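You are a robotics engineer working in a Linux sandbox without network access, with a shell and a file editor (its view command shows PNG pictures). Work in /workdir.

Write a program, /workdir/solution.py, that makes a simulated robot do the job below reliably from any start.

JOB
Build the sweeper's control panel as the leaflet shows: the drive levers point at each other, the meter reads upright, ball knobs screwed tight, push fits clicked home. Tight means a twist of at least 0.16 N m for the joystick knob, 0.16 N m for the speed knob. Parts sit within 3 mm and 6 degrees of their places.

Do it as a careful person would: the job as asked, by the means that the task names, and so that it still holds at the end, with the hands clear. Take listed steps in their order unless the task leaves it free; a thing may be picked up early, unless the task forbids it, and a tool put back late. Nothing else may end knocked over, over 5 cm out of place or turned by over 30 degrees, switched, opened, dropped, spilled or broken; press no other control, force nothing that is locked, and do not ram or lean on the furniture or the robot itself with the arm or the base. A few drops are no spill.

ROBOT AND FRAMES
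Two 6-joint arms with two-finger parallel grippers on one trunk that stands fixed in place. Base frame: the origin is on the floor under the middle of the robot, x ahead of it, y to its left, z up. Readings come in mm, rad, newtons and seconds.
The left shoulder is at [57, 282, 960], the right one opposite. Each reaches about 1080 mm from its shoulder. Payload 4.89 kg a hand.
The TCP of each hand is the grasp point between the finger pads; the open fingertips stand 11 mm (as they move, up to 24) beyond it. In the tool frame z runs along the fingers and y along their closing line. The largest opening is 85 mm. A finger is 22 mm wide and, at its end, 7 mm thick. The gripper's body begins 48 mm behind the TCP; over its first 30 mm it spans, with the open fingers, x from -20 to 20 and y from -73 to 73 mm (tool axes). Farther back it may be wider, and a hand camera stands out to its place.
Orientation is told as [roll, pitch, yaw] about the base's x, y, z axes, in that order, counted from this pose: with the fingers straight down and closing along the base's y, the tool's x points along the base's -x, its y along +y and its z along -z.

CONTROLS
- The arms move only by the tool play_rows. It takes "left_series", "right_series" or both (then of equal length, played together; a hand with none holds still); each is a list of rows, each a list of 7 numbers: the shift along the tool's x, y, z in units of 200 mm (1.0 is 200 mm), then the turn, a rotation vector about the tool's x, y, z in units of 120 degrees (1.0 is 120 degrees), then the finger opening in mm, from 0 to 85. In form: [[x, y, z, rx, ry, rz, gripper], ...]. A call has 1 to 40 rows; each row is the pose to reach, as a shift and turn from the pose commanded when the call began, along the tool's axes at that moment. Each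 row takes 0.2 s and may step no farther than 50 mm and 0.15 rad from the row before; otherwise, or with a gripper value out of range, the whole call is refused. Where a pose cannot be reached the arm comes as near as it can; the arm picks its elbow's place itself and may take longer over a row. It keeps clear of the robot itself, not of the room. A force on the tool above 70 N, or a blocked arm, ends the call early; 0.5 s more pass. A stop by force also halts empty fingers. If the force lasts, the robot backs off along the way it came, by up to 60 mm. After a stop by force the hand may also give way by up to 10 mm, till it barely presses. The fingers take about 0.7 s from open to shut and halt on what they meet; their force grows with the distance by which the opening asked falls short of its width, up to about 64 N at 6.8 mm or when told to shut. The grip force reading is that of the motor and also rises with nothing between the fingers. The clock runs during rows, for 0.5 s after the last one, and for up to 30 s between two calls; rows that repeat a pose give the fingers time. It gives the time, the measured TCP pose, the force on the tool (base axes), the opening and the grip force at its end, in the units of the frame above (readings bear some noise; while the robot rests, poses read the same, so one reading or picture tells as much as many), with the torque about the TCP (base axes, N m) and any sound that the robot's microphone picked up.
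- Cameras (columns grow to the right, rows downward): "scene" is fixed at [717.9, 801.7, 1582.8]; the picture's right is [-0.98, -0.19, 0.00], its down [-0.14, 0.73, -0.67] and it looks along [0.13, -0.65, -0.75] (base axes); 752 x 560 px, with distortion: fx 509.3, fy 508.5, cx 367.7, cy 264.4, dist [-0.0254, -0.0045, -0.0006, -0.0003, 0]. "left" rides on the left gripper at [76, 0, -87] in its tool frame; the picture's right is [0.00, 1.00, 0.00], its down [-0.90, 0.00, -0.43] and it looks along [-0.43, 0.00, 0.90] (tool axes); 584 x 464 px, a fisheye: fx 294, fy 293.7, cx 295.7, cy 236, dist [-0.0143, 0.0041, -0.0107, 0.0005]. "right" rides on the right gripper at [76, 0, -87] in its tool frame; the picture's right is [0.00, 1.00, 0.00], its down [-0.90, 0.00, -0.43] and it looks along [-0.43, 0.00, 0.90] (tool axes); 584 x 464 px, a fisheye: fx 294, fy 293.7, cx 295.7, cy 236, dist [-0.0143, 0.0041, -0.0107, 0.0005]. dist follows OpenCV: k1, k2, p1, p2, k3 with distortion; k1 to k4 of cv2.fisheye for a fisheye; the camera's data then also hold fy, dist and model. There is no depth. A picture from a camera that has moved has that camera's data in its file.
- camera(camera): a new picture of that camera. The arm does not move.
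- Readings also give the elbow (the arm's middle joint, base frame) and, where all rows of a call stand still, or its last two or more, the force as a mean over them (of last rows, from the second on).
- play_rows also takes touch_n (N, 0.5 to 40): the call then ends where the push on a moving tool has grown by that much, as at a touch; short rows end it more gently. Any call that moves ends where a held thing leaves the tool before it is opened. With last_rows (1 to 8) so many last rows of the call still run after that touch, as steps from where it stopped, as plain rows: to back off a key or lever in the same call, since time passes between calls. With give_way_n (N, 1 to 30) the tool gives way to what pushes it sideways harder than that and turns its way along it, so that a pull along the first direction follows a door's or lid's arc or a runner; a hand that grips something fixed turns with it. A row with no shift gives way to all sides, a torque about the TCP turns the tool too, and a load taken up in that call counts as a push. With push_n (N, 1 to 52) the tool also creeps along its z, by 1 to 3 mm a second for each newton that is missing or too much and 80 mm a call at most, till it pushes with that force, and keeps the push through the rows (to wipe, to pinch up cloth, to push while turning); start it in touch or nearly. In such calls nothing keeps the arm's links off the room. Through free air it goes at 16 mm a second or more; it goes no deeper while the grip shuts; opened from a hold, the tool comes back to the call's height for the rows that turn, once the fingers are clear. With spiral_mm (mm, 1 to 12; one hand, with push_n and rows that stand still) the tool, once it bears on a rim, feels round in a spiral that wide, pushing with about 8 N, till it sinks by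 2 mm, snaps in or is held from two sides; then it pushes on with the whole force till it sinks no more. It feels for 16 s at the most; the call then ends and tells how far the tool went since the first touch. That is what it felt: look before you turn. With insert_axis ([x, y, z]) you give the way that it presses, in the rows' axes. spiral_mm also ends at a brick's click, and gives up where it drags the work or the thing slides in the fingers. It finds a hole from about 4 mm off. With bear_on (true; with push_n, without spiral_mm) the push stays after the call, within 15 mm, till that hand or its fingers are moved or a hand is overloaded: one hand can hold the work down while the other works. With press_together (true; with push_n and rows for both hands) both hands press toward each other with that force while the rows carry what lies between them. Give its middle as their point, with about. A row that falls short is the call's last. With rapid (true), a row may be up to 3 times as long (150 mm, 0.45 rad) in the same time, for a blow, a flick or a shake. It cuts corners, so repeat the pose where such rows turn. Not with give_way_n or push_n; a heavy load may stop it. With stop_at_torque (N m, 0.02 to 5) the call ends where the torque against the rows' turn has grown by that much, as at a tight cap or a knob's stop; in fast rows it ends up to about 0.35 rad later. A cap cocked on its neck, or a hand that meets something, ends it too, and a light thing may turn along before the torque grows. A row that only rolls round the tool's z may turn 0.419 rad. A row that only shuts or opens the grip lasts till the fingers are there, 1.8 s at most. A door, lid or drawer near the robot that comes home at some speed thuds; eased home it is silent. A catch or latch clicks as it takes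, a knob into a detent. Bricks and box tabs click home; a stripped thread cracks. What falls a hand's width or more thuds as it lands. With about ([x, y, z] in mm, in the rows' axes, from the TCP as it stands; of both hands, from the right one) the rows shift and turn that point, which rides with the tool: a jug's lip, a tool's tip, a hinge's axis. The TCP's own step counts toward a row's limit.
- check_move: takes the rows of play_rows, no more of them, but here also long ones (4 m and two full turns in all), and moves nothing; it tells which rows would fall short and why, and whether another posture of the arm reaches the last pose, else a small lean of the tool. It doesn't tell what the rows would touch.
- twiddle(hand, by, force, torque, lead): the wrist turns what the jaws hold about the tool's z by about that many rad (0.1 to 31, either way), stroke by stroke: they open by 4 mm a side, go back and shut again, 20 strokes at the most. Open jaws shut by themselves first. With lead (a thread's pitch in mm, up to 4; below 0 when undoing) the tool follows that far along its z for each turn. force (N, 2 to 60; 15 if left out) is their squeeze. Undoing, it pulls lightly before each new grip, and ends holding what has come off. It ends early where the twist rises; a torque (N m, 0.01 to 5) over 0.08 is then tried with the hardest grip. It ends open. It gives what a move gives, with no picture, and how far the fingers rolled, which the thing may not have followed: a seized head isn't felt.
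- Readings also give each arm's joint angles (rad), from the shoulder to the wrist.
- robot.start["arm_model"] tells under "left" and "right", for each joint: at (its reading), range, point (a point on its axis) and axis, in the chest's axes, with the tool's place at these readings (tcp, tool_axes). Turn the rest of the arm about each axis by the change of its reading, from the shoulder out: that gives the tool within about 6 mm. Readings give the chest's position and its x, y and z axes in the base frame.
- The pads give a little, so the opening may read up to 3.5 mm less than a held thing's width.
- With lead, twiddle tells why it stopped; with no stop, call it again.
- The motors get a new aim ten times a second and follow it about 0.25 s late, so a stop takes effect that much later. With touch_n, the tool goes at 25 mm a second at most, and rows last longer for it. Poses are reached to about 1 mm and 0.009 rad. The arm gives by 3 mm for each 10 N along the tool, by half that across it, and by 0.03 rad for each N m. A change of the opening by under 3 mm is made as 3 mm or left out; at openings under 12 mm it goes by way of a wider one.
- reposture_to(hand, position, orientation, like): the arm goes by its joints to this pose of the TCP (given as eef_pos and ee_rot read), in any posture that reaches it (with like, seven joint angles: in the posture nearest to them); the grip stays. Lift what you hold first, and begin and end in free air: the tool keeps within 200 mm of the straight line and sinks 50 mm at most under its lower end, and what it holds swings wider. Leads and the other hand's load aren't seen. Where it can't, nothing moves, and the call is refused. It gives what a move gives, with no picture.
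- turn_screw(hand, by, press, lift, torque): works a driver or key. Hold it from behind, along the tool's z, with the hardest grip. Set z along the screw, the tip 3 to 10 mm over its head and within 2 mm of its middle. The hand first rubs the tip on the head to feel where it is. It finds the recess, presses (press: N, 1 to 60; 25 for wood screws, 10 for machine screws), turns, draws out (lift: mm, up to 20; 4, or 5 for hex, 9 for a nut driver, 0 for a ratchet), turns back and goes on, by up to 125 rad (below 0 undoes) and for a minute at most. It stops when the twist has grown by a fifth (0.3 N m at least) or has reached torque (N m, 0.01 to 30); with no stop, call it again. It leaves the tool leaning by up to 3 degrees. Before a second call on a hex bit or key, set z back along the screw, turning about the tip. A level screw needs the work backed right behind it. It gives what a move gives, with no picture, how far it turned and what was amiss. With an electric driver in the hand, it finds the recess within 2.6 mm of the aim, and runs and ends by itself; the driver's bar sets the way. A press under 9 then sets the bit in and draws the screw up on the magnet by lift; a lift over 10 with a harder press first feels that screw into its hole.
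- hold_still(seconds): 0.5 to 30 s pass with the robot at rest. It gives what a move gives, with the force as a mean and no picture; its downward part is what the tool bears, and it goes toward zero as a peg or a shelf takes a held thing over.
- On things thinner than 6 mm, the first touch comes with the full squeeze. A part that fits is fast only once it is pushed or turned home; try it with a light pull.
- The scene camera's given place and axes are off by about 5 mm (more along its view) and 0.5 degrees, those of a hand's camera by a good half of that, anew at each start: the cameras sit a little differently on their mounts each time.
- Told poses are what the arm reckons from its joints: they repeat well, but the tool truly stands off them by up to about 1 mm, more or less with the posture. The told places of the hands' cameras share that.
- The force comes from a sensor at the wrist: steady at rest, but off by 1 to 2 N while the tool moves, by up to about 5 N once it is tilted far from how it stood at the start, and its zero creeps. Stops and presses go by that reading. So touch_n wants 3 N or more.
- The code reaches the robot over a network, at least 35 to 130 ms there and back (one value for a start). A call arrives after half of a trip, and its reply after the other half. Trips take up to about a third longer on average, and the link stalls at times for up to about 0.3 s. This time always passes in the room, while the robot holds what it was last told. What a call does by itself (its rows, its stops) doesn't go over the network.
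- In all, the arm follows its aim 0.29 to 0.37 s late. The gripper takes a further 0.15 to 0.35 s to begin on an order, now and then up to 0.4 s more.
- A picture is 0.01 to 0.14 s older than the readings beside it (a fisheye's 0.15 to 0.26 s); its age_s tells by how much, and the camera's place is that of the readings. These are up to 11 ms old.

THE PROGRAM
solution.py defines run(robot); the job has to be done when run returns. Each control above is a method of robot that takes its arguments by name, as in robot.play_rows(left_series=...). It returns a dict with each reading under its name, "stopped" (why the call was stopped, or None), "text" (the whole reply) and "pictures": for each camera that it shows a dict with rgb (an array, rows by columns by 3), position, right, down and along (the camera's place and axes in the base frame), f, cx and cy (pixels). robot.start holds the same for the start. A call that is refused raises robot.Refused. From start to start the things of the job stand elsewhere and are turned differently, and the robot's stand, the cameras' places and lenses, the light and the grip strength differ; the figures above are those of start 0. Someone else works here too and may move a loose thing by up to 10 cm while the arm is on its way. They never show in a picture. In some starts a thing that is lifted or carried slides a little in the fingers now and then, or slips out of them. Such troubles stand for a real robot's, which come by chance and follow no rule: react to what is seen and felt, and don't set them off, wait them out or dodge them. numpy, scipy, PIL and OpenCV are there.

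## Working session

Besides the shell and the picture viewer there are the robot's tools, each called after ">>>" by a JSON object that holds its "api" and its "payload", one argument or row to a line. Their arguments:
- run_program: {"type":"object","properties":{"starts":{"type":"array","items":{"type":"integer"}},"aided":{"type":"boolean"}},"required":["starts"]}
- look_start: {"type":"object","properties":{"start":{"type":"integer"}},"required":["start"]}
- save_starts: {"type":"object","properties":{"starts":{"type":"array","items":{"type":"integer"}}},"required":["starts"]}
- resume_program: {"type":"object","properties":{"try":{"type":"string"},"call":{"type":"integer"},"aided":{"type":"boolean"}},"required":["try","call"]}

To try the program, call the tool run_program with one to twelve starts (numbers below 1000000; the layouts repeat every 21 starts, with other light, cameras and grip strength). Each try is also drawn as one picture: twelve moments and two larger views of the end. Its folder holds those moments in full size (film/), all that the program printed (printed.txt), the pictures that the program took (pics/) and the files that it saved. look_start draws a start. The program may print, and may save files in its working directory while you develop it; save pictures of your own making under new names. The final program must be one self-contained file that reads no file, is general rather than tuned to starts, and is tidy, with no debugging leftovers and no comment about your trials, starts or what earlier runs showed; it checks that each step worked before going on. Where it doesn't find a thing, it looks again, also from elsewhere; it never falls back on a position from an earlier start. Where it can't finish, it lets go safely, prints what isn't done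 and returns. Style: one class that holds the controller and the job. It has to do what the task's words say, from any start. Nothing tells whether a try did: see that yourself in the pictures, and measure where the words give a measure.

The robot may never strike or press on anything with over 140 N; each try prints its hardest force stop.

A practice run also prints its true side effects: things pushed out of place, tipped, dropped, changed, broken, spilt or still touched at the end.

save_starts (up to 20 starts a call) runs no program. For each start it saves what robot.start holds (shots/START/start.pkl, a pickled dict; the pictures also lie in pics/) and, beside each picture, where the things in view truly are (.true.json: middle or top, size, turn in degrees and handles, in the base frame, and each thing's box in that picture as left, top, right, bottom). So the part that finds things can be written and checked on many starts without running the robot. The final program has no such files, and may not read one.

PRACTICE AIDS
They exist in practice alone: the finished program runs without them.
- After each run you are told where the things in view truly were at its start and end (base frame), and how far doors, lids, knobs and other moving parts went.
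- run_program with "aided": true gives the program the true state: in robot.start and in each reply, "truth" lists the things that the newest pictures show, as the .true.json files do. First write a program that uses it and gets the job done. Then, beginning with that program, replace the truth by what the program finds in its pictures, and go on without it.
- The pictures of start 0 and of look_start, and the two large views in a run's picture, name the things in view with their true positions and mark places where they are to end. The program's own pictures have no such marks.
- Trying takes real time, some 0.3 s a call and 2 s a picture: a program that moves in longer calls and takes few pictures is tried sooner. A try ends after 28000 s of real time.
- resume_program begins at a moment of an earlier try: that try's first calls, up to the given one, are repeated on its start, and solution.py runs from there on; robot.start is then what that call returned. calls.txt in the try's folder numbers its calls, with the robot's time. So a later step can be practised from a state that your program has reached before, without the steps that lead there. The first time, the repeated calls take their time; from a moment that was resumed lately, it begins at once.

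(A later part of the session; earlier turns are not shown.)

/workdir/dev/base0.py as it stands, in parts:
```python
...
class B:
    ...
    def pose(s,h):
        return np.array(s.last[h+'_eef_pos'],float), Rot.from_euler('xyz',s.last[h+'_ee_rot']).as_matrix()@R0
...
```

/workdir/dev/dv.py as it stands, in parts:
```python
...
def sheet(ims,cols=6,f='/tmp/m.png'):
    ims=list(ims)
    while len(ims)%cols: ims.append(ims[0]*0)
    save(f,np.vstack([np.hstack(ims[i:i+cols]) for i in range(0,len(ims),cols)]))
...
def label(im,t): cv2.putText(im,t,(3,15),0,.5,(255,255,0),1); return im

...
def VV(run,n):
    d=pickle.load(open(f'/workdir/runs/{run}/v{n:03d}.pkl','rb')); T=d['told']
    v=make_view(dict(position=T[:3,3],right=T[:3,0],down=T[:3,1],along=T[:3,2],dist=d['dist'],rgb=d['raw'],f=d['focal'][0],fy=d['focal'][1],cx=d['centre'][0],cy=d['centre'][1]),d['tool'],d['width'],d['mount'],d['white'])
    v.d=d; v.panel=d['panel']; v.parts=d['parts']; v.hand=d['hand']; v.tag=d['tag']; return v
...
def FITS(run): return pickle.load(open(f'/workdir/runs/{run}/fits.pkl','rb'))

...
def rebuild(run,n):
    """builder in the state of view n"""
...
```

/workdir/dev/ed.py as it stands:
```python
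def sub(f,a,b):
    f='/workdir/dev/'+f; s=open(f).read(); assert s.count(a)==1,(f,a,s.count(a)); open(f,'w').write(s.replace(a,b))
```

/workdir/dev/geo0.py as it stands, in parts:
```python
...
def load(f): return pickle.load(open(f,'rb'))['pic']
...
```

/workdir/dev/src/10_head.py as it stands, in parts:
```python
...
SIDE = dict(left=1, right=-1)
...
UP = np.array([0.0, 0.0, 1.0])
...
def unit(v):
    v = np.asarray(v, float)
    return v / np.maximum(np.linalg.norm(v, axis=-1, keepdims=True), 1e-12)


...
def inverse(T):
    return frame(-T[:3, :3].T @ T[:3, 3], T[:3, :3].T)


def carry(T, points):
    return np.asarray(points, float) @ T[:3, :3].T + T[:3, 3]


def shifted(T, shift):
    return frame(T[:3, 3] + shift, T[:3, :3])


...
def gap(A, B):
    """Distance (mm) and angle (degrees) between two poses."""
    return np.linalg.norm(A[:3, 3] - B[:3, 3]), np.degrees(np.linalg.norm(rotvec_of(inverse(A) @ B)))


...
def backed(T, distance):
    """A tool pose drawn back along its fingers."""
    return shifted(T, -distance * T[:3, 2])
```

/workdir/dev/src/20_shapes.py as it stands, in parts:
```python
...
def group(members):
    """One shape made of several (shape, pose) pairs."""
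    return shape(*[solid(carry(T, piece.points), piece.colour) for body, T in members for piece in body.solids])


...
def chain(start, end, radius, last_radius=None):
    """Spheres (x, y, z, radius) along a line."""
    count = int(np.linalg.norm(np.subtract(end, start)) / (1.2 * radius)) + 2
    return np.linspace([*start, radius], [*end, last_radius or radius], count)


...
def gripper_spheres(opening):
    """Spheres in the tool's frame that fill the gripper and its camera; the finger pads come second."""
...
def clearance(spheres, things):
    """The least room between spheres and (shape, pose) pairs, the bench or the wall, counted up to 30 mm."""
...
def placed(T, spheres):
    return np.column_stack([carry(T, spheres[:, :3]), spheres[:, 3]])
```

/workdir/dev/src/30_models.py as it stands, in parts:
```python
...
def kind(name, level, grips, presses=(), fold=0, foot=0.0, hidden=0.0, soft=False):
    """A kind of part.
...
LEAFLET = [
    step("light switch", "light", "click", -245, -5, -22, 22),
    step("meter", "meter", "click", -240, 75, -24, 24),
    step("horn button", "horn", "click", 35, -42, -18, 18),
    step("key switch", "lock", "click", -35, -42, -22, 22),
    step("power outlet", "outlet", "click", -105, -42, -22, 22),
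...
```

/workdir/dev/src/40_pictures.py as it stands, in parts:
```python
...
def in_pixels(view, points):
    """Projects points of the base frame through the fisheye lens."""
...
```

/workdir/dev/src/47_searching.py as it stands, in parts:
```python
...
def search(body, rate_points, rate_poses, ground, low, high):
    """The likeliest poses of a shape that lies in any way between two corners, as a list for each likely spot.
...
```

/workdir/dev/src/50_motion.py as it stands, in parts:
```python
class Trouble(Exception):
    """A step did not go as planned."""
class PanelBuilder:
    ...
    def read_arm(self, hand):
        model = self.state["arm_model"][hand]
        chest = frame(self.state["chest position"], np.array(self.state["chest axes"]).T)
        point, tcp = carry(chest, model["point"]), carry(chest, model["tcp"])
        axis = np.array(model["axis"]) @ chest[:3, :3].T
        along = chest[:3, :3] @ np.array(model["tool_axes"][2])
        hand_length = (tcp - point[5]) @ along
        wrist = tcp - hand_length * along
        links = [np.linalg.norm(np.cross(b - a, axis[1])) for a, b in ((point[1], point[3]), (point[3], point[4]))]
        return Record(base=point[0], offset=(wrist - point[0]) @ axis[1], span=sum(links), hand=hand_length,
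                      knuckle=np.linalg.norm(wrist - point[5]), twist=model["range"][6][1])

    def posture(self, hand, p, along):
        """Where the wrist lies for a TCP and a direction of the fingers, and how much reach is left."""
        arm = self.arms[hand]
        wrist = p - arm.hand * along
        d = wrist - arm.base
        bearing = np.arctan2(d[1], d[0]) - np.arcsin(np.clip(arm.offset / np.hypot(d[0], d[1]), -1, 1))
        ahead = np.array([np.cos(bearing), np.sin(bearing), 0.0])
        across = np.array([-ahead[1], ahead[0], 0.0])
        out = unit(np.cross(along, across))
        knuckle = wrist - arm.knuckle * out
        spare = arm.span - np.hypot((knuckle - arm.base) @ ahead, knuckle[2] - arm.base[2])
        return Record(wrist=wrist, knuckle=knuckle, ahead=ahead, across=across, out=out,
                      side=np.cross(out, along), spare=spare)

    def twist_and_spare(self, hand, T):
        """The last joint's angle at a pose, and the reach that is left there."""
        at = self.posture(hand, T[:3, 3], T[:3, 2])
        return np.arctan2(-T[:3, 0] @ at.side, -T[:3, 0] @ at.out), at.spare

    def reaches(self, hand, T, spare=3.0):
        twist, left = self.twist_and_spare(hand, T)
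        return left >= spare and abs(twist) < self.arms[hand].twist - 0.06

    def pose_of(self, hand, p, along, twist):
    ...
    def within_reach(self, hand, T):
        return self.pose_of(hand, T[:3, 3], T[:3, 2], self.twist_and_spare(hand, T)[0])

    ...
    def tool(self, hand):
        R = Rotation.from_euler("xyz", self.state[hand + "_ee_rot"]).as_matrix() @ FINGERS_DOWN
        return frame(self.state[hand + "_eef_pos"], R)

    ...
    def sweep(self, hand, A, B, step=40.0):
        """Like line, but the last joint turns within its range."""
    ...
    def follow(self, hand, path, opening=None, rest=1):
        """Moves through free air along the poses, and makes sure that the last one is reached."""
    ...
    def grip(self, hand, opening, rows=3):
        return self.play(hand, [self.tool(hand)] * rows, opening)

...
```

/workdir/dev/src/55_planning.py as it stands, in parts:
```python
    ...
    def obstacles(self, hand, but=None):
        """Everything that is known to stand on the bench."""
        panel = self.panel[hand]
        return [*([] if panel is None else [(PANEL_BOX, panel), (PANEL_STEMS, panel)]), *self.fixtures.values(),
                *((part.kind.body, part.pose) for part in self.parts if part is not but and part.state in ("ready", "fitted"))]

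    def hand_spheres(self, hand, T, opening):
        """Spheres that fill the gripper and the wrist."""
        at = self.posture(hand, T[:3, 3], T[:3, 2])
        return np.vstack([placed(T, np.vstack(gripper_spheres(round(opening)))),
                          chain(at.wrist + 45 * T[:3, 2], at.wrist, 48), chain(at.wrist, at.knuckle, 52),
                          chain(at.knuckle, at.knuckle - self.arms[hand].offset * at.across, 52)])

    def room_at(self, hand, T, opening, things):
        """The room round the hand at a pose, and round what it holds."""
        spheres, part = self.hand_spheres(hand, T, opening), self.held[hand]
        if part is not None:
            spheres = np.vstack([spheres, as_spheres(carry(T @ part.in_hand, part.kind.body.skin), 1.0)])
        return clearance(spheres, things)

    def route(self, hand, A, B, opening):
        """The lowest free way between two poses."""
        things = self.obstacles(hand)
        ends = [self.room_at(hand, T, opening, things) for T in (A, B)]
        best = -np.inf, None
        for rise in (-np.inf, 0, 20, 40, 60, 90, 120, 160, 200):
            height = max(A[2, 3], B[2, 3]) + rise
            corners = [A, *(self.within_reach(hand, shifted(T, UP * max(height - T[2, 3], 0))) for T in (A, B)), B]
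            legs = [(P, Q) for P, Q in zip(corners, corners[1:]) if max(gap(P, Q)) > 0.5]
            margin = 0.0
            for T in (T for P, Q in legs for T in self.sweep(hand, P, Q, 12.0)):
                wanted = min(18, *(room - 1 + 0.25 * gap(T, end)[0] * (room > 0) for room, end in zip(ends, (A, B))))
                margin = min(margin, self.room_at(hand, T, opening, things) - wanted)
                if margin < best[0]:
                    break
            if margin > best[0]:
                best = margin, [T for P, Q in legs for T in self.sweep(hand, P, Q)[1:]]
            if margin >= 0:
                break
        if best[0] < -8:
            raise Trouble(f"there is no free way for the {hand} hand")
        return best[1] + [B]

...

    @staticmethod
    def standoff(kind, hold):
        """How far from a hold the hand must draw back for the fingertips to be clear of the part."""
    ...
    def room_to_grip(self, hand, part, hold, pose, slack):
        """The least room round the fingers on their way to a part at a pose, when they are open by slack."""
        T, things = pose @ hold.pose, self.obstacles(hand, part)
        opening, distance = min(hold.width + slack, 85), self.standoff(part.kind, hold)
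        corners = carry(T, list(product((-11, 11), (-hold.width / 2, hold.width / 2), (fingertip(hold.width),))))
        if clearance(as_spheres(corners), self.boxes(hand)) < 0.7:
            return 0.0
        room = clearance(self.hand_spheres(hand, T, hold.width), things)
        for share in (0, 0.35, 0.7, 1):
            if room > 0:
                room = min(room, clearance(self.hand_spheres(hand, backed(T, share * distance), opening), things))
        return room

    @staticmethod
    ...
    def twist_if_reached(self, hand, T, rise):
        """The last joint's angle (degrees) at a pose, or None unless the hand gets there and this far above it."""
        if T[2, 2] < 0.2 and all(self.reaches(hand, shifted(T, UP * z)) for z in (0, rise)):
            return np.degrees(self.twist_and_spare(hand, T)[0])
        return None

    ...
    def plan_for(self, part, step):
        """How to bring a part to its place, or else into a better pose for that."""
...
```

>>> {"api": "run_program", "payload": {
  "starts": [0],
  "aided": true
}}

```text
start 0: the program ran to its end; ended at 22 s after 352 calls; force stops 0; side effects: none; picture: runs/022_start0/film.png
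truly, at the start (base frame, mm): control panel middle [834.0, 6.0, 819.0], turned -87.0 degrees; drive lever middle [877.0, 469.0, 835.0], turned -85.0 degrees; lever seal middle [762.0, 515.0, 755.0], turned -98.0 degrees; drive lever middle [937.0, 474.0, 835.0], turned -85.0 degrees; lever seal middle [763.0, 425.0, 755.0], turned -114.0 degrees; joystick boot middle [794.0, -562.0, 769.0], turned -81.0 degrees; grab bar middle [1116.0, -186.0, 822.0], turned -86.0 degrees; grab bar middle [1046.0, -191.0, 822.0], turned -86.0 degrees; hand rest middle [998.0, 469.0, 812.0], turned -85.0 degrees; battery meter middle [682.0, 465.0, 767.0], turned -88.0 degrees; light switch middle [652.0, 336.0, 768.0], turned -116.0 degrees; horn button middle [646.0, -353.0, 766.0], turned -73.0 degrees; key switch middle [647.0, -415.0, 766.0], turned -86.0 degrees; ignition key middle [678.0, -514.0, 775.0], turned -70.0 degrees; power outlet middle [815.0, -365.0, 765.0], turned -91.0 degrees; outlet cover middle [799.0, -433.0, 760.0], turned -66.0 degrees
truly, at the end (base frame, mm): control panel middle [834.0, 6.0, 819.0], turned -87.0 degrees; drive lever middle [877.0, 469.0, 835.0], turned -85.0 degrees; lever seal middle [762.0, 515.0, 755.0], turned -98.0 degrees; drive lever middle [937.0, 474.0, 835.0], turned -85.0 degrees; lever seal middle [763.0, 425.0, 755.0], turned -114.0 degrees; joystick boot middle [794.0, -562.0, 769.0], turned -81.0 degrees; grab bar middle [1116.0, -186.0, 822.0], turned -86.0 degrees; grab bar middle [1046.0, -191.0, 822.0], turned -86.0 degrees; hand rest middle [998.0, 469.0, 812.0], turned -85.0 degrees; battery meter middle [682.0, 465.0, 767.0], turned -88.0 degrees; light switch middle [652.0, 336.0, 768.0], turned -116.0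 degrees; horn button middle [646.0, -353.0, 766.0], turned -73.0 degrees; key switch middle [647.0, -415.0, 766.0], turned -86.0 degrees; ignition key middle [678.0, -514.0, 775.0], turned -70.0 degrees; power outlet middle [815.0, -365.0, 765.0], turned -91.0 degrees; outlet cover middle [799.0, -433.0, 760.0], turned -66.0 degrees
352 every row is in reach left hand would fall short: row 28, 29, 30, 31, 32 (row 28: joint 6 at its end (1 is at the shoulder); short by 1.0 mm and 0.384 rad; another posture of the arm reaches the last pose)
```

```bash
cd /workdir/dev; python - <<'E'
import pickle,re,itertools
res=pickle.load(open('/workdir/runs/022_start0/res.pkl','rb'))
for (h,p),g in itertools.groupby(res,key=lambda r:(r[0],tuple(r[1]))):
    print(h,p)
    for phi,gg in itertools.groupby(g,key=lambda r:r[2]):
        out=[]
        for _,_,_,psi,k,spare,t in gg:
            if 'every row' in t: c='.'
            elif t.startswith('REF'): c='R'
            else:
                rows=[int(x) for x in re.search(r'short: row ([0-9, ]+)',t).group(1).replace(' ','').split(',') if x]
                why=re.search(r'\(row \d+: ([^;(]*)',t).group(1)
                c=('B' if 'body' in why else 'j'+''.join(re.findall(r'\d',why)))+f'@{rows[0]-k}x{len(rows)}'
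            out.append(f"{c+('*' if spare<2 else ''):11s}")
        print(f'{phi:4d}',''.join(out))
E
```

```text
left (np.float64(720.0), np.float64(400.0), np.float64(900.0))
 -60 j6@18x5    j6@19x4    j6@20x3    j6@21x2    j6@22x1    .*         .*         j6@0x2     j6@0x3     j6@-1x5    B@-3x23    
 -45 j6@19x4    j6@20x3    j6@20x3    j6@21x2    j6@22x1    .          .          .          j6@0x2     j6@0x23    B@-3x21    
 -25 j6@20x3    j6@21x2    j6@21x2    j6@22x1    j6@22x1    .          .          .          j6@0x2     j6@0x23    B@-2x21    
   0 j6@21x2    j6@22x1    j6@22x1    j6@22x1    j6@22x1    .          .          .          .          B@2x21     B@-2x25    
  30 .          .          .          .          .          .          .          .          .          B@2x21     B@-2x23    
  60 j6@0x1     .          .          .          .          .          .          j6@22x1    B@22x1     B@22x1     B@-2x22    
  90 j6@0x3     j6@0x3     j6@0x2     .          .          .          B@22x1     B@22x1     B@21x2     B@0x23     B@-3x23    
 105 j6@-1x5    j6@-1x4    j6@0x23    j46@0x23   j4@0x23    j4@0x23    j4@0x23    B@21x2     B@20x3     B@-1x22    B@-3x26    
left (np.float64(800.0), np.float64(0.0), np.float64(880.0))
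 -60 j3@21x1    j3@21x1*   j3@22x1*   .*         .*         j6@0x2*    j6@0x3*    j6@-1x14*  j6@-2x25*  j6@-2x20*  B@-4x25*   
 -45 j3@21x2    j3@22x1    .*         .*         .*         j6@0x2*    j6@0x3*    j6@-1x5*   j6@-1x9*   j6@-2x12*  B@-3x25*   
 -25 j3@22x1    .          .          .*         .*         j6@0x2*    j6@0x2*    j6@0x4*    j6@-1x9*   j3@-1x20   B@-3x23    
   0 .          .          .          .          j6@0x2     j6@0x2     j6@0x2     j6@0x2     j6@0x3     j3@0x14    B@-2x20    
  30 j6@0x2     j6@0x2     j6@0x2     j6@0x2     j6@0x2     j6@0x2     j6@0x2     j6@0x2     j6@0x2     B@0x15     B@-2x25    
  60 j6@-1x5    j6@-1x4    j6@0x3     j6@0x2     j6@0x2     j6@0x2     j6@0x2     .          .          B@2x21     B@-2x22    
  90 j6@-1x7    j6@-1x6    j6@-2x6    j6@-1x4    j6@0x3     j6@0x2     .          .          .          j3@22x1    B@-3x21    
 105 j6@-2x9    j6@-2x8    j6@-2x7    j6@-1x5    j6@-1x4    j6@0x2     .          .          B@22x1     j3@21x2    B@-3x21*   
right (np.float64(720.0), np.float64(-400.0), np.float64(900.0))
 -60 j6@-2x8    j6@-2x7    j6@-1x5    j6@-1x4    j6@0x2     .*         .*         j6@22x1    j6@21x2    j6@20x3    B@4x19     
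 -45 j6@-1x6    j6@-1x5    j6@-1x5    j6@0x3     j6@0x2     .          .          .          j6@22x1    B@7x16     B@4x19     
 -25 j6@-1x5    j6@-1x4    j6@-1x4    j6@0x2     j6@0x2     .          .          .          j6@22x1    B@6x17     B@4x19     
   0 j6@0x3     j6@0x2     j6@0x2     j6@0x2     j6@0x2     .          .          .          .          B@6x17     B@4x19     
  30 .          .          .          .          .          .          .          .          .          B@6x17     B@4x19     
  60 j6@22x1    .          .          .          .          .          .          j6@0x2     B@0x2      B@0x2      B@0x22     
  90 j@21x2     j6@21x2    j6@22x1    .          .          .          B@0x2      B@0x2      B@-1x4     B@-1x21    B@-1x24    
 105 .          j@21x2     j4@0x23    j4@0x23    j4@-1x24   j4@0x23    B@0x23     B@-1x4     B@-1x5     B@-2x24    B@-1x24    
right (np.float64(800.0), np.float64(0.0), np.float64(880.0))
 -60 j6@-1x8    j3@0x2*    j3@0x7*    .*         .*         j6@22x1*   j6@21x2*   j3@20x3*   j3@20x3*   j@-1x24*   j@-2x25*   
 -45 j3@0x6     j3@0x7     .*         .*         .*         j6@22x1*   j6@21x2*   j3@21x2*   j3@20x3*   j@-2x25*   j@-2x25*   
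 -25 j6@0x3     .          .          .*         .*         j6@22x1*   j3@22x1*   j3@21x2*   j3@21x2*   j@-1x24    j@-2x25    
   0 .          .          .          .          j6@22x1    j6@22x1    j6@22x1    j3@22x1    j3@21x2    j@-1x24    j@0x23     
  30 j3@22x1    j6@22x1    j6@22x1    j6@22x1    j6@22x1    j6@22x1    j6@22x1    j6@22x1    j6@22x1    B@6x17     B@4x19     
  60 j3@20x3    j6@21x2    j6@21x2    j6@22x1    j6@22x1    j6@22x1    j6@22x1    .          .          B@6x17     B@4x19     
  90 j3@18x5    j6@19x4    j6@20x3    j6@21x2    j6@21x2    j6@22x1    .          .          .          j3@0x2     j3@0x22    
 105 j3@17x4    j@18x5     j6@19x4    j6@20x3    j6@21x2    j6@22x1    .          .          j@0x2      j@0x3      j3@-1x24*  
```

```bash
cd /workdir/dev; export OMP_NUM_THREADS=1; python - <<'E'
from dv import *
b=rebuild('021_start24',145)
p=[q for q in b.parts if q.kind.name=='bar']
part=[q for q in p if q.state!='fitted'][0]; bar=[q for q in p if q.state=='fitted'][0]; part.pose=[f for f in FITS('021_start24') if f[0]=='lying' and f[2][0]==142][0][3]; part.state='ready'
pl=b.plan_for(part,LEAFLET[-1]); T=backed(part.pose@pl.hold.pose,34.4)
for d in range(0,120,12):
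    S=b.hand_spheres('left',shifted(T,UP*d),36); c=[clearance(s[None],[(bar.kind.body,bar.pose)]) for s in S]; i=np.argmin(c)
    print(d,round(c[i],1),carry(inverse(shifted(T,UP*d)),S[i,:3]),S[i,3])
A=VV('021_start24',144).tool
for X in b.route('left',A,T,85): print(X[:3,3],X[:3,2],round(b.room_at('left',X,36,b.obstacles('left')),1),round(b.room_at('left',X,85,b.obstacles('left')),1))
E
sed -n 625,641p /workdir/runs/021_start24/calls.txt
```

```text
0 3.6 [  6.    52.85 -75.04] 8.0
12 -5.7 [  6.    60.47 -72.39] 8.0
24 -9.3 [  6.    60.47 -72.39] 8.0
36 -2.0 [  6.    56.98 -63.46] 8.0
48 5.4 [  6.    53.48 -54.53] 8.0
60 13.1 [ -6.    49.99 -45.59] 8.0
72 18.3 [ -6.    49.99 -45.59] 8.0
84 24.6 [ -6.    46.49 -36.66] 8.0
96 30.0 [  0.   0. -88.] 39.0
108 30.0 [  0.   0. -88.] 39.0
[915.4  -8.5 978.6] [ 0.61  0.36 -0.7 ] 30.0 30.0
[ 915.4   -8.5 1008.6] [ 0.61  0.36 -0.7 ] 30.0 30.0
[ 915.4   -8.5 1038.6] [ 0.61  0.36 -0.7 ] 30.0 30.0
[ 920.74    4.46 1038.6 ] [ 0.6   0.32 -0.74] 30.0 30.0
[ 926.07   17.42 1038.6 ] [ 0.58  0.28 -0.77] 30.0 30.0
[ 931.41   30.37 1038.6 ] [ 0.56  0.24 -0.79] 30.0 30.0
[ 936.75   43.33 1038.6 ] [ 0.53  0.2  -0.82] 30.0 30.0
[ 942.08   56.29 1038.6 ] [ 0.51  0.16 -0.85] 30.0 30.0
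[ 947.42   69.25 1038.6 ] [ 0.48  0.12 -0.87] 30.0 30.0
[ 952.76   82.2  1038.6 ] [ 0.46  0.07 -0.89] 30.0 30.0
[ 958.09   95.16 1038.6 ] [ 0.43  0.03 -0.9 ] 30.0 30.0
[ 963.43  108.12 1038.6 ] [ 0.4  -0.01 -0.92] 30.0 30.0
[ 968.76  121.08 1038.6 ] [ 0.37 -0.06 -0.93] 30.0 30.0
[ 974.1   134.04 1038.6 ] [ 0.34 -0.1  -0.94] 30.0 30.0
[ 974.1   134.04 1000.92] [ 0.34 -0.1  -0.94] 30.0 30.0
[974.1  134.04 963.23] [ 0.34 -0.1  -0.94] 30.0 30.0
[974.1  134.04 925.55] [ 0.34 -0.1  -0.94] 30.0 30.0
[974.1  134.04 887.87] [ 0.34 -0.1  -0.94] 19.3 5.8
[974.1  134.04 850.18] [ 0.34 -0.1  -0.94] -1.2 -9.5
[974.1  134.04 812.5 ] [ 0.34 -0.1  -0.94] 3.6 -9.7
[974.1  134.04 812.5 ] [ 0.34 -0.1  -0.94] 3.6 -9.7
625 1921.3 s play_rows
626 1921.4 s camera
627 1924.2 s play_rows
628 1924.3 s camera
629 1946.6 s play_rows
630 1947.9 s play_rows
631 1950.5 s play_rows
632 1956.0 s play_rows
633 1956.1 s camera
634 1958.5 s play_rows
635 1958.6 s camera
636 1960.8 s play_rows
637 1960.9 s camera
638 1978.3 s play_rows
639 1979.7 s play_rows
640 1981.0 s play_rows
641 1983.6 s play_rows
```

```bash
cd /workdir/dev; export OMP_NUM_THREADS=1; awk -v s="== power outlet" 'index($0,"== ")==1{p=(index($0,s)==1)} p' ../runs/021_start21/log.txt | grep -E 'lying|found' | sed -e 's/ reach [0-9]*://; s/ cpu.*//' | head -16 | cut -c1-150; cat > t41.py <<'E'
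from dv import *
run='021_start21'; ims=[]
for ns,c in (((24,25,27,28,29,30),(712,-266,764)),((171,172,173),(865,-324,766))):
    for n in ns:
        v=VV(run,n); px=in_pixels(v,np.array([c]))[0]; h=28*v.focal[0]/np.linalg.norm(v.pose[:3,3]-c)*1.2; k=200/(2*h)
        M=np.array([[-k,0,k*px[0]+100],[0,-k,k*px[1]+100]])
        ims.append(label(cv2.warpAffine((255*np.clip(v.rgb*.6,0,1)**.6).astype(np.uint8),M,(200,200),flags=cv2.INTER_CUBIC),str(n)))
sheet(ims,6)
E
python t41.py
```

```text
 lying v[171, 172, 173] at [792.8 -78.3 790 ] [726.2 -259.1 763.6 87.7 81.2] mid [712.1 -263.7 765.9] merit 0.24 s 0.26 n115
 lying v[174, 175, 176, 177] at [712.1 -263.7 765.9] [697.9 -274 767 -107.8 97.4] mid [712.5 -270.8 765.1] merit 0.18 s 0.24 n391
 lying v[178, 179, 180] at [710 0 775] [605.2 -62.4 783 1.2 141.6] mid [597.2 -57.6 771.2] merit 0.12 s 0.14 n189
 lying v[181, 182, 183] at [940 0 775] [1074.8 72.4 763.6 -94.7 81.3] mid [1089.2 76.4 765.9] merit 0.32 s 0.30 n163
 lying v[184, 185, 186, 187] at [1089.2 76.4 765.9] [1105.2 102 784.9 -132.8 144.1] mid [1096.8 104.7 772.7] merit 0.22 s 0.27 n304
 lying v[188, 189, 190] at [710 -260 775] [859.5 -347.3 763.6 -87.8 81.1] mid [873.2 -341.6 766 ] merit 0.66 s 0.73 n129
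 found [859.5 -347.3 763.6 -87.8 81.1]
 lying v[191, 192, 193] at [873.2 -341.6 766 ] [860.3 -346.4 763.7 -87.9 81.3] mid [874 -340.8 765.9] merit 0.70 s 0.63 n188
 found [860.3 -346.4 763.7 -87.9 81.3]
 lying v[194, 195, 196] at [874 -340.8 765.9] [860.1 -346.6 763.7 -87.9 81.2] mid [873.8 -341 766 ] merit 0.73 s 0.65 n185
 found [860.1 -346.6 763.7 -87.9 81.2]
 lying v[197, 198, 199] at [873.8 -341 766 ] [860.1 -346.7 763.7 -87.8 81.3] mid [873.8 -341 766 ] merit 0.69 s 0.62 n187
 found [860.1 -346.7 763.7 -87.8 81.3]
 lying v[200, 201, 202] at [873.8 -341 766 ] [860.4 -346.5 763.7 -87.4 81.3] mid [874.1 -340.8 765.9] merit 0.69 s 0.62 n189
 found [860.4 -346.5 763.7 -87.4 81.3]
 lying v[203, 204, 205] at [874.1 -340.8 765.9] [860.1 -346.8 763.7 -87.8 81.2] mid [873.9 -341.1 766 ] merit 0.72 s 0.64 n186
```

View /tmp/m.png

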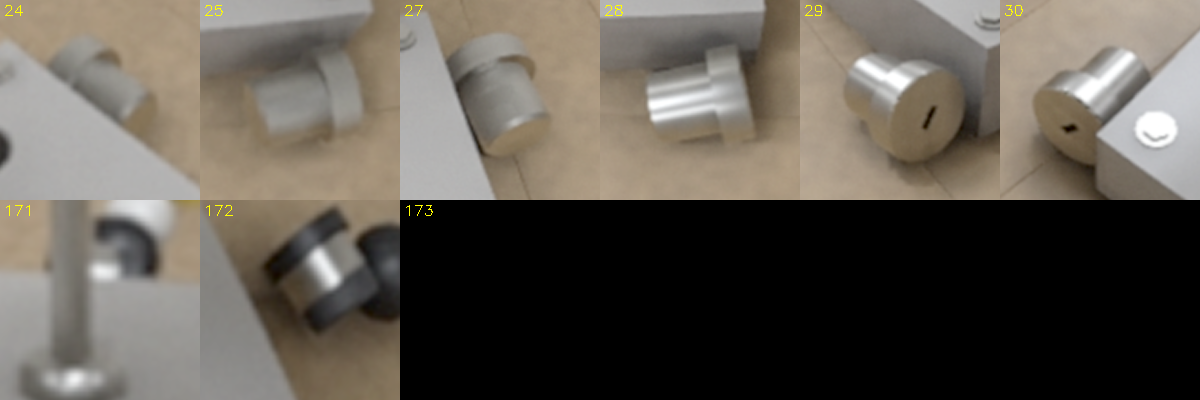

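```bash
cd /workdir/dev; cp -r src src_ctx7a
python - <<'E'
from ed import sub
sub('src/50_motion.py','''        return Record(base=point[0], offset=(wrist - point[0]) @ axis[1], span=sum(links), hand=hand_length,''',
'''        return Record(base=point[0], offset=(wrist - point[0]) @ axis[1], links=links, hand=hand_length,''')
sub('src/50_motion.py','''        spare = arm.span - np.hypot((knuckle - arm.base) @ ahead, knuckle[2] - arm.base[2])
        return Record(wrist=wrist, knuckle=knuckle, ahead=ahead, across=across, out=out,
                      side=np.cross(out, along), spare=spare)
''','''        spare = sum(arm.links) - np.hypot((knuckle - arm.base) @ ahead, knuckle[2] - arm.base[2])
        return Record(wrist=wrist, knuckle=knuckle, ahead=ahead, across=across, out=out,
                      side=np.cross(out, along), spare=spare)

    def forearm(self, hand, at):
        """The forearm's end and the elbow in a posture."""
        arm = self.arms[hand]
        end, (upper, lower) = at.knuckle - arm.offset * at.across, arm.links
        way, length = unit(end - arm.base), sum(arm.links) - at.spare
        along = (length ** 2 + upper ** 2 - lower ** 2) / (2 * length)
        return end, arm.base + along * way + np.sqrt(max(upper ** 2 - along ** 2, 0)) * np.cross(way, at.across)
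''')
sub('src/50_motion.py','''        twist, left = self.twist_and_spare(hand, T)
        return left >= spare and abs(twist) < self.arms[hand].twist - 0.06
''','''        """Whether a hand gets to a pose with its wrist well away from its stops and from the forearm."""
        at, (twist, left) = self.posture(hand, T[:3, 3], T[:3, 2]), self.twist_and_spare(hand, T)
        ahead, outward, down = np.array([at.ahead, SIDE[hand] * at.across, -UP]) @ T[:3, 2]
        return (left >= spare and abs(twist) < (self.arms[hand].twist - 0.06 if ahead < 1.4 * down else 2.2)
                and down >= max(-ahead / 1.2, 0) and -1.6 * down - ahead < outward < 0.95 * down + 0.3 * ahead)
''')
sub('src/55_planning.py','''        """Spheres that fill the gripper and the wrist."""
        at = self.posture(hand, T[:3, 3], T[:3, 2])
        return np.vstack([placed(T, np.vstack(gripper_spheres(round(opening)))),
                          chain(at.wrist + 45 * T[:3, 2], at.wrist, 48), chain(at.wrist, at.knuckle, 52),
                          chain(at.knuckle, at.knuckle - self.arms[hand].offset * at.across, 52)])
''','''        """Spheres that fill the gripper, the wrist and the forearm."""
        at = self.posture(hand, T[:3, 3], T[:3, 2])
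        end, elbow = self.forearm(hand, at)
        return np.vstack([placed(T, np.vstack(gripper_spheres(round(opening)))),
                          chain(at.wrist + 45 * T[:3, 2], at.wrist, 48), chain(at.wrist, at.knuckle, 52),
                          chain(at.knuckle, end, 52), chain(end, elbow, 50)])
''')
s=open('src/55_planning.py').read()
a=s.index("    def route(self"); b=s.index("    @staticmethod\n    def standoff")
s=s[:a]+'''    def route(self, hand, B, opening):
        """The lowest free way to a pose, on the first part of which the fingers go to an opening."""
        A, things, width = self.tool(hand), self.obstacles(hand), self.width(hand)
        ends = [(A, self.room_at(hand, A, width, things)), (B, self.room_at(hand, B, max(opening, 0), things))]
        best = -15, None
        for rise in (-np.inf, 0, 20, 40, 60, 90, 120, 160, 200):
            height = max(A[2, 3], B[2, 3]) + rise
            corners = [A, *(self.within_reach(hand, shifted(T, UP * max(height - T[2, 3], 0))) for T in (A, B)), B]
            legs = [(P, Q) for P, Q in zip(corners, corners[1:]) if max(gap(P, Q)) > 0.5]
            margin = 0.0
            for index, T in enumerate(T for P, Q in legs for T in self.sweep(hand, P, Q, 12.0)):
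                room = self.room_at(hand, T, max(opening, width * (index < 16)) if index > 1 else width, things)
                wanted, needed = (min(most, *(there - 1.5 + slope * gap(T, end)[0] for end, there in ends))
                                  for most, slope in ((18, 0.25), (3, 0.02)))
                margin = min(margin, room - wanted if room > needed else -np.inf)
                if margin <= best[0]:
                    break
            if margin > best[0]:
                best = margin, [T for P, Q in legs for T in self.sweep(hand, P, Q)[1:]] + [B]
            if margin >= 0:
                break
        return best[1]

    def travel(self, hand, T, opening=None):
        """Moves to a pose by a free way; where the room is short, the fingers move only once the hand is there."""
        width = self.width(hand)
        for on_the_way in [opening, None] if opening is not None else [None]:
            path = self.route(hand, T, width if on_the_way is None else min(on_the_way, 85))
            if path is not None:
                self.follow(hand, path, on_the_way)
                if on_the_way != opening:
                    self.grip(hand, opening)
                return
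        raise Trouble(f"there is no free way for the {hand} hand")

'''+s[b:]
open('src/55_planning.py','w').write(s)
sub('src/55_planning.py','''        room = clearance(self.hand_spheres(hand, T, hold.width), things)
        for share in (0, 0.35, 0.7, 1):
            if room > 0:
                room = min(room, clearance(self.hand_spheres(hand, backed(T, share * distance), opening), things))
        return room
''','''        rises, room = (0, 15, 30, 50, 75, 100, 130), np.inf
        for X, width in ([(backed(T, share * distance), opening) for share in (0, 0.35, 0.7)]
                         + [(shifted(backed(T, distance), UP * rise), opening) for rise in rises]
                         + [(shifted(T, UP * rise), hold.width) for rise in rises]):
            room = min(room, clearance(self.hand_spheres(hand, X, width), things))
            if room < 0:
                break
        return room
''')
sub('src/55_planning.py','if T[2, 2] < 0.2 and all(','if all(')
E
cat t33.py cs.py t38.py
```

```text
from cs import *
from dv import _st
import multiprocessing as mp
def builder(v):
    b=PanelBuilder(Record(start=_st)); b.panel={h:v.panel for h in HANDS}
    b.fixtures={k:(RACKS[k].body if k in RACKS else KEY_BLOCK,T) for k,T in v.d['fixtures'].items() if k in RACKS or k=='key'}
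    b.parts=[new_part(KINDS[k],T) for k,T,s in v.parts if s not in('held','dropped','lost')]; return b
def setup(i):
    c=C[i]; vs=[VV(c.run,n) for n in (c.more[:4] or c.views)]; b=builder(vs[0]); part=new_part(KINDS[c.name],c.last); st=[s for s in LEAFLET if s.name==vs[0].tag][0]
    if part.kind.large:
        R=RACKS['right' if c.name=='bar' else 'left']; X=b.fixtures['right' if c.name=='bar' else 'left'][1]
        part.slot=[X@T for n,T in R.members if n==c.name and not any(gap(q.pose,X@T)[0]<15 for q in b.parts)][0]
    for j in range(i):
        if C[j].run==c.run and j in DONE: b.parts.append(new_part(KINDS[C[j].name],DONE[j]))
    b.parts.append(part); part.state='lost'; return c,vs,b,part,st
def do(i):
    c,vs,b,part,st=setup(i); body=shining(part.kind.body); h=vs[0].hand; t=time.time()
    at=np.array(c.truth['centre'],float) if c.truth and c.more else carry(c.last,body.middle)
    f=b.find_lying(h,vs,part,st,at,160+body.size/2); m=carry(f.pose,body.middle); x=''
    if part.kind.ball: f.pose,x=turned_to_hole(vs,part.kind,carry(f.pose,UP*part.kind.level)); x=f' h{x:.2f}'
    txt=f'{i} {c.name} e{np.linalg.norm(m-c.truth["centre"]) if c.truth else -1:.0f} z{m[2]:.0f} t{tilt_of(f.pose):.0f} m{f.merit:.2f}{x} {time.time()-t:.0f}s'
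    bl=b.blinds(h,vs,part,f.pose); j=int(np.argmax([len(outline(v,body,f.pose,q).points) for v,q in zip(vs,bl)]))
    return txt,label(draw(vs[j],body,f.pose,120,bl[j]),str(i)),f.pose,f.merit
C=CASES(); DONE=pickle.load(open('done.pkl','rb')) if glob.glob('done.pkl') else {}
if __name__=='__main__':
    ids=list(map(int,sys.argv[1:])) or range(len(C)); cv2.setNumThreads(1)
    with mp.Pool(2) as P: R=P.map(do,ids,1)
    for i,r in zip(ids,R):
        DONE.pop(i,0)
        if r[3]>0.25: DONE[i]=r[2]
    pickle.dump(DONE,open('done.pkl','wb'))
    print(' | '.join(r[0] for r in R)); sheet([r[1] for r in R],10)
from dv import *
def CASES(pat='019'):
    out=[]
    for f in sorted(glob.glob(f'/workdir/runs/{pat}_start*/cases.pkl')):
        for c in pickle.load(open(f,'rb')): out.append(Record(run=f.split('/')[-2],**c))
    return out
if __name__=='__main__':
    ims=[]
    for i,c in enumerate(CASES()):
        if c.name in('speed','joystick'):
            v=VV(c.run,c.views[1]); g=flat_grid(775,c.last[:2,3]-240,c.last[:2,3]+240,2.)[::-1,::-1]
            px=in_pixels(v,g); ims.append(label(np.ascontiguousarray((255*np.clip(sample(v.rgb,px)*.6,0,1)**.7).astype(np.uint8)[:240,:240]),f'{i} {c.name} z{c.last[2,3]:.0f}'))
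    sheet(ims,6)
    print([(i,c.name) for i,c in enumerate(CASES())])
from t33 import *
def chain_of(b,part,st):
    o=''
    for k in range(4):
        t=time.time()
        try: p=b.plan_for(part,st)
        except Trouble as e: return o+f' NONE {time.time()-t:.0f}s'
        A,B=part.pose@p.hold.pose,p.place.pose@p.hold.pose; std=any(p.hold is h for h in part.kind.holds)
        kind='goal' if p.place.final else 'lay' if tilt_of(p.place.pose)>5 else 'slot' if p.place.depth else 'stand'
        o+=f' {kind}{"" if std else "*"}({p.hand[0]} {180-tilt_of(A):.0f}>{180-tilt_of(B):.0f} c{p.cost:.0f})'+(f'{time.time()-t:.0f}s' if time.time()-t>10 else '')
        if p.place.final: return o
        part.pose=p.place.pose
    return o+' LOOP'
def plan(i):
    c,vs,b,part,st=setup(i)
    if i not in DONE: return f'{i} -'
    b.parts=[q for q in b.parts if q is part or not any(q.pose is DONE.get(j) for j in range(len(C)))]
    part.pose=DONE[i]; part.state='ready'
    if c.name=='seal' and tilt_of(part.pose)>120: part.pose=part.pose@frame(UP*10.5,FINGERS_DOWN)
    return f'{i} {c.name} t{tilt_of(part.pose):.0f}'+chain_of(b,part,st)
if __name__=='__main__':
    ids=list(map(int,sys.argv[1:])) or range(len(C)); cv2.setNumThreads(1)
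    with mp.Pool(2) as P: print(' | '.join(P.map(plan,ids,1)))
```

```bash
cd /workdir; ls dev dev/src; wc -l dev/src/*; cat dev/build.py
```

```text
dev:
ba.py
balls.pkl
base0.py
build.py
cal008.pkl
cs.py
done.pkl
dv.py
ed.py
geo0.py
h_dev.py
h_drop.py
h_exp1.py
h_exp2.py
h_exp3.py
h_exp4.py
h_exp5.py
h_exp6.py
h_exp7.py
h_exp8.py
h_res.py
h_state.py
h_survey.py
kin0.py
lg.sh
mkstate.py
mock.py
mont.py
pp.sh
src
src_ctx6a
src_ctx7a
sum1.py
sv.py
t1.py
t10.py
t11.py
t12.py
t13.py
t14.py
t15.py
t16.py
t17.py
t18.py
t19.py
t2.py
t20.py
t21.py
t22.py
t23.py
t24.py
t25.py
t26.py
t27.py
t28.py
t29.py
t3.py
t30.py
t31.py
t32.py
t33.py
t34.py
t35.py
t36.py
t37.py
t38.py
t39.py
t4.py
t40.py
t41.py
t5.py
t6.py
t7.py
t8.py
t9.py
truth21.pkl

dev/src:
10_head.py
20_shapes.py
30_models.py
40_pictures.py
45_finding.py
47_searching.py
50_motion.py
55_planning.py
60_seeing.py
70_job.py
   104 dev/src/10_head.py
   224 dev/src/20_shapes.py
   213 dev/src/30_models.py
   245 dev/src/40_pictures.py
    83 dev/src/45_finding.py
   143 dev/src/47_searching.py
   193 dev/src/50_motion.py
   245 dev/src/55_planning.py
   268 dev/src/60_seeing.py
   298 dev/src/70_job.py
  2016 total
import sys,glob
src=''.join(open(f).read() for f in sorted(glob.glob('/workdir/dev/src/*.py')))
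for a in sys.argv[1:]: src+='\n\n'+open('/workdir/dev/'+a).read()
open('/workdir/solution.py','w').write(src)
compile(src,'solution.py','exec')
```

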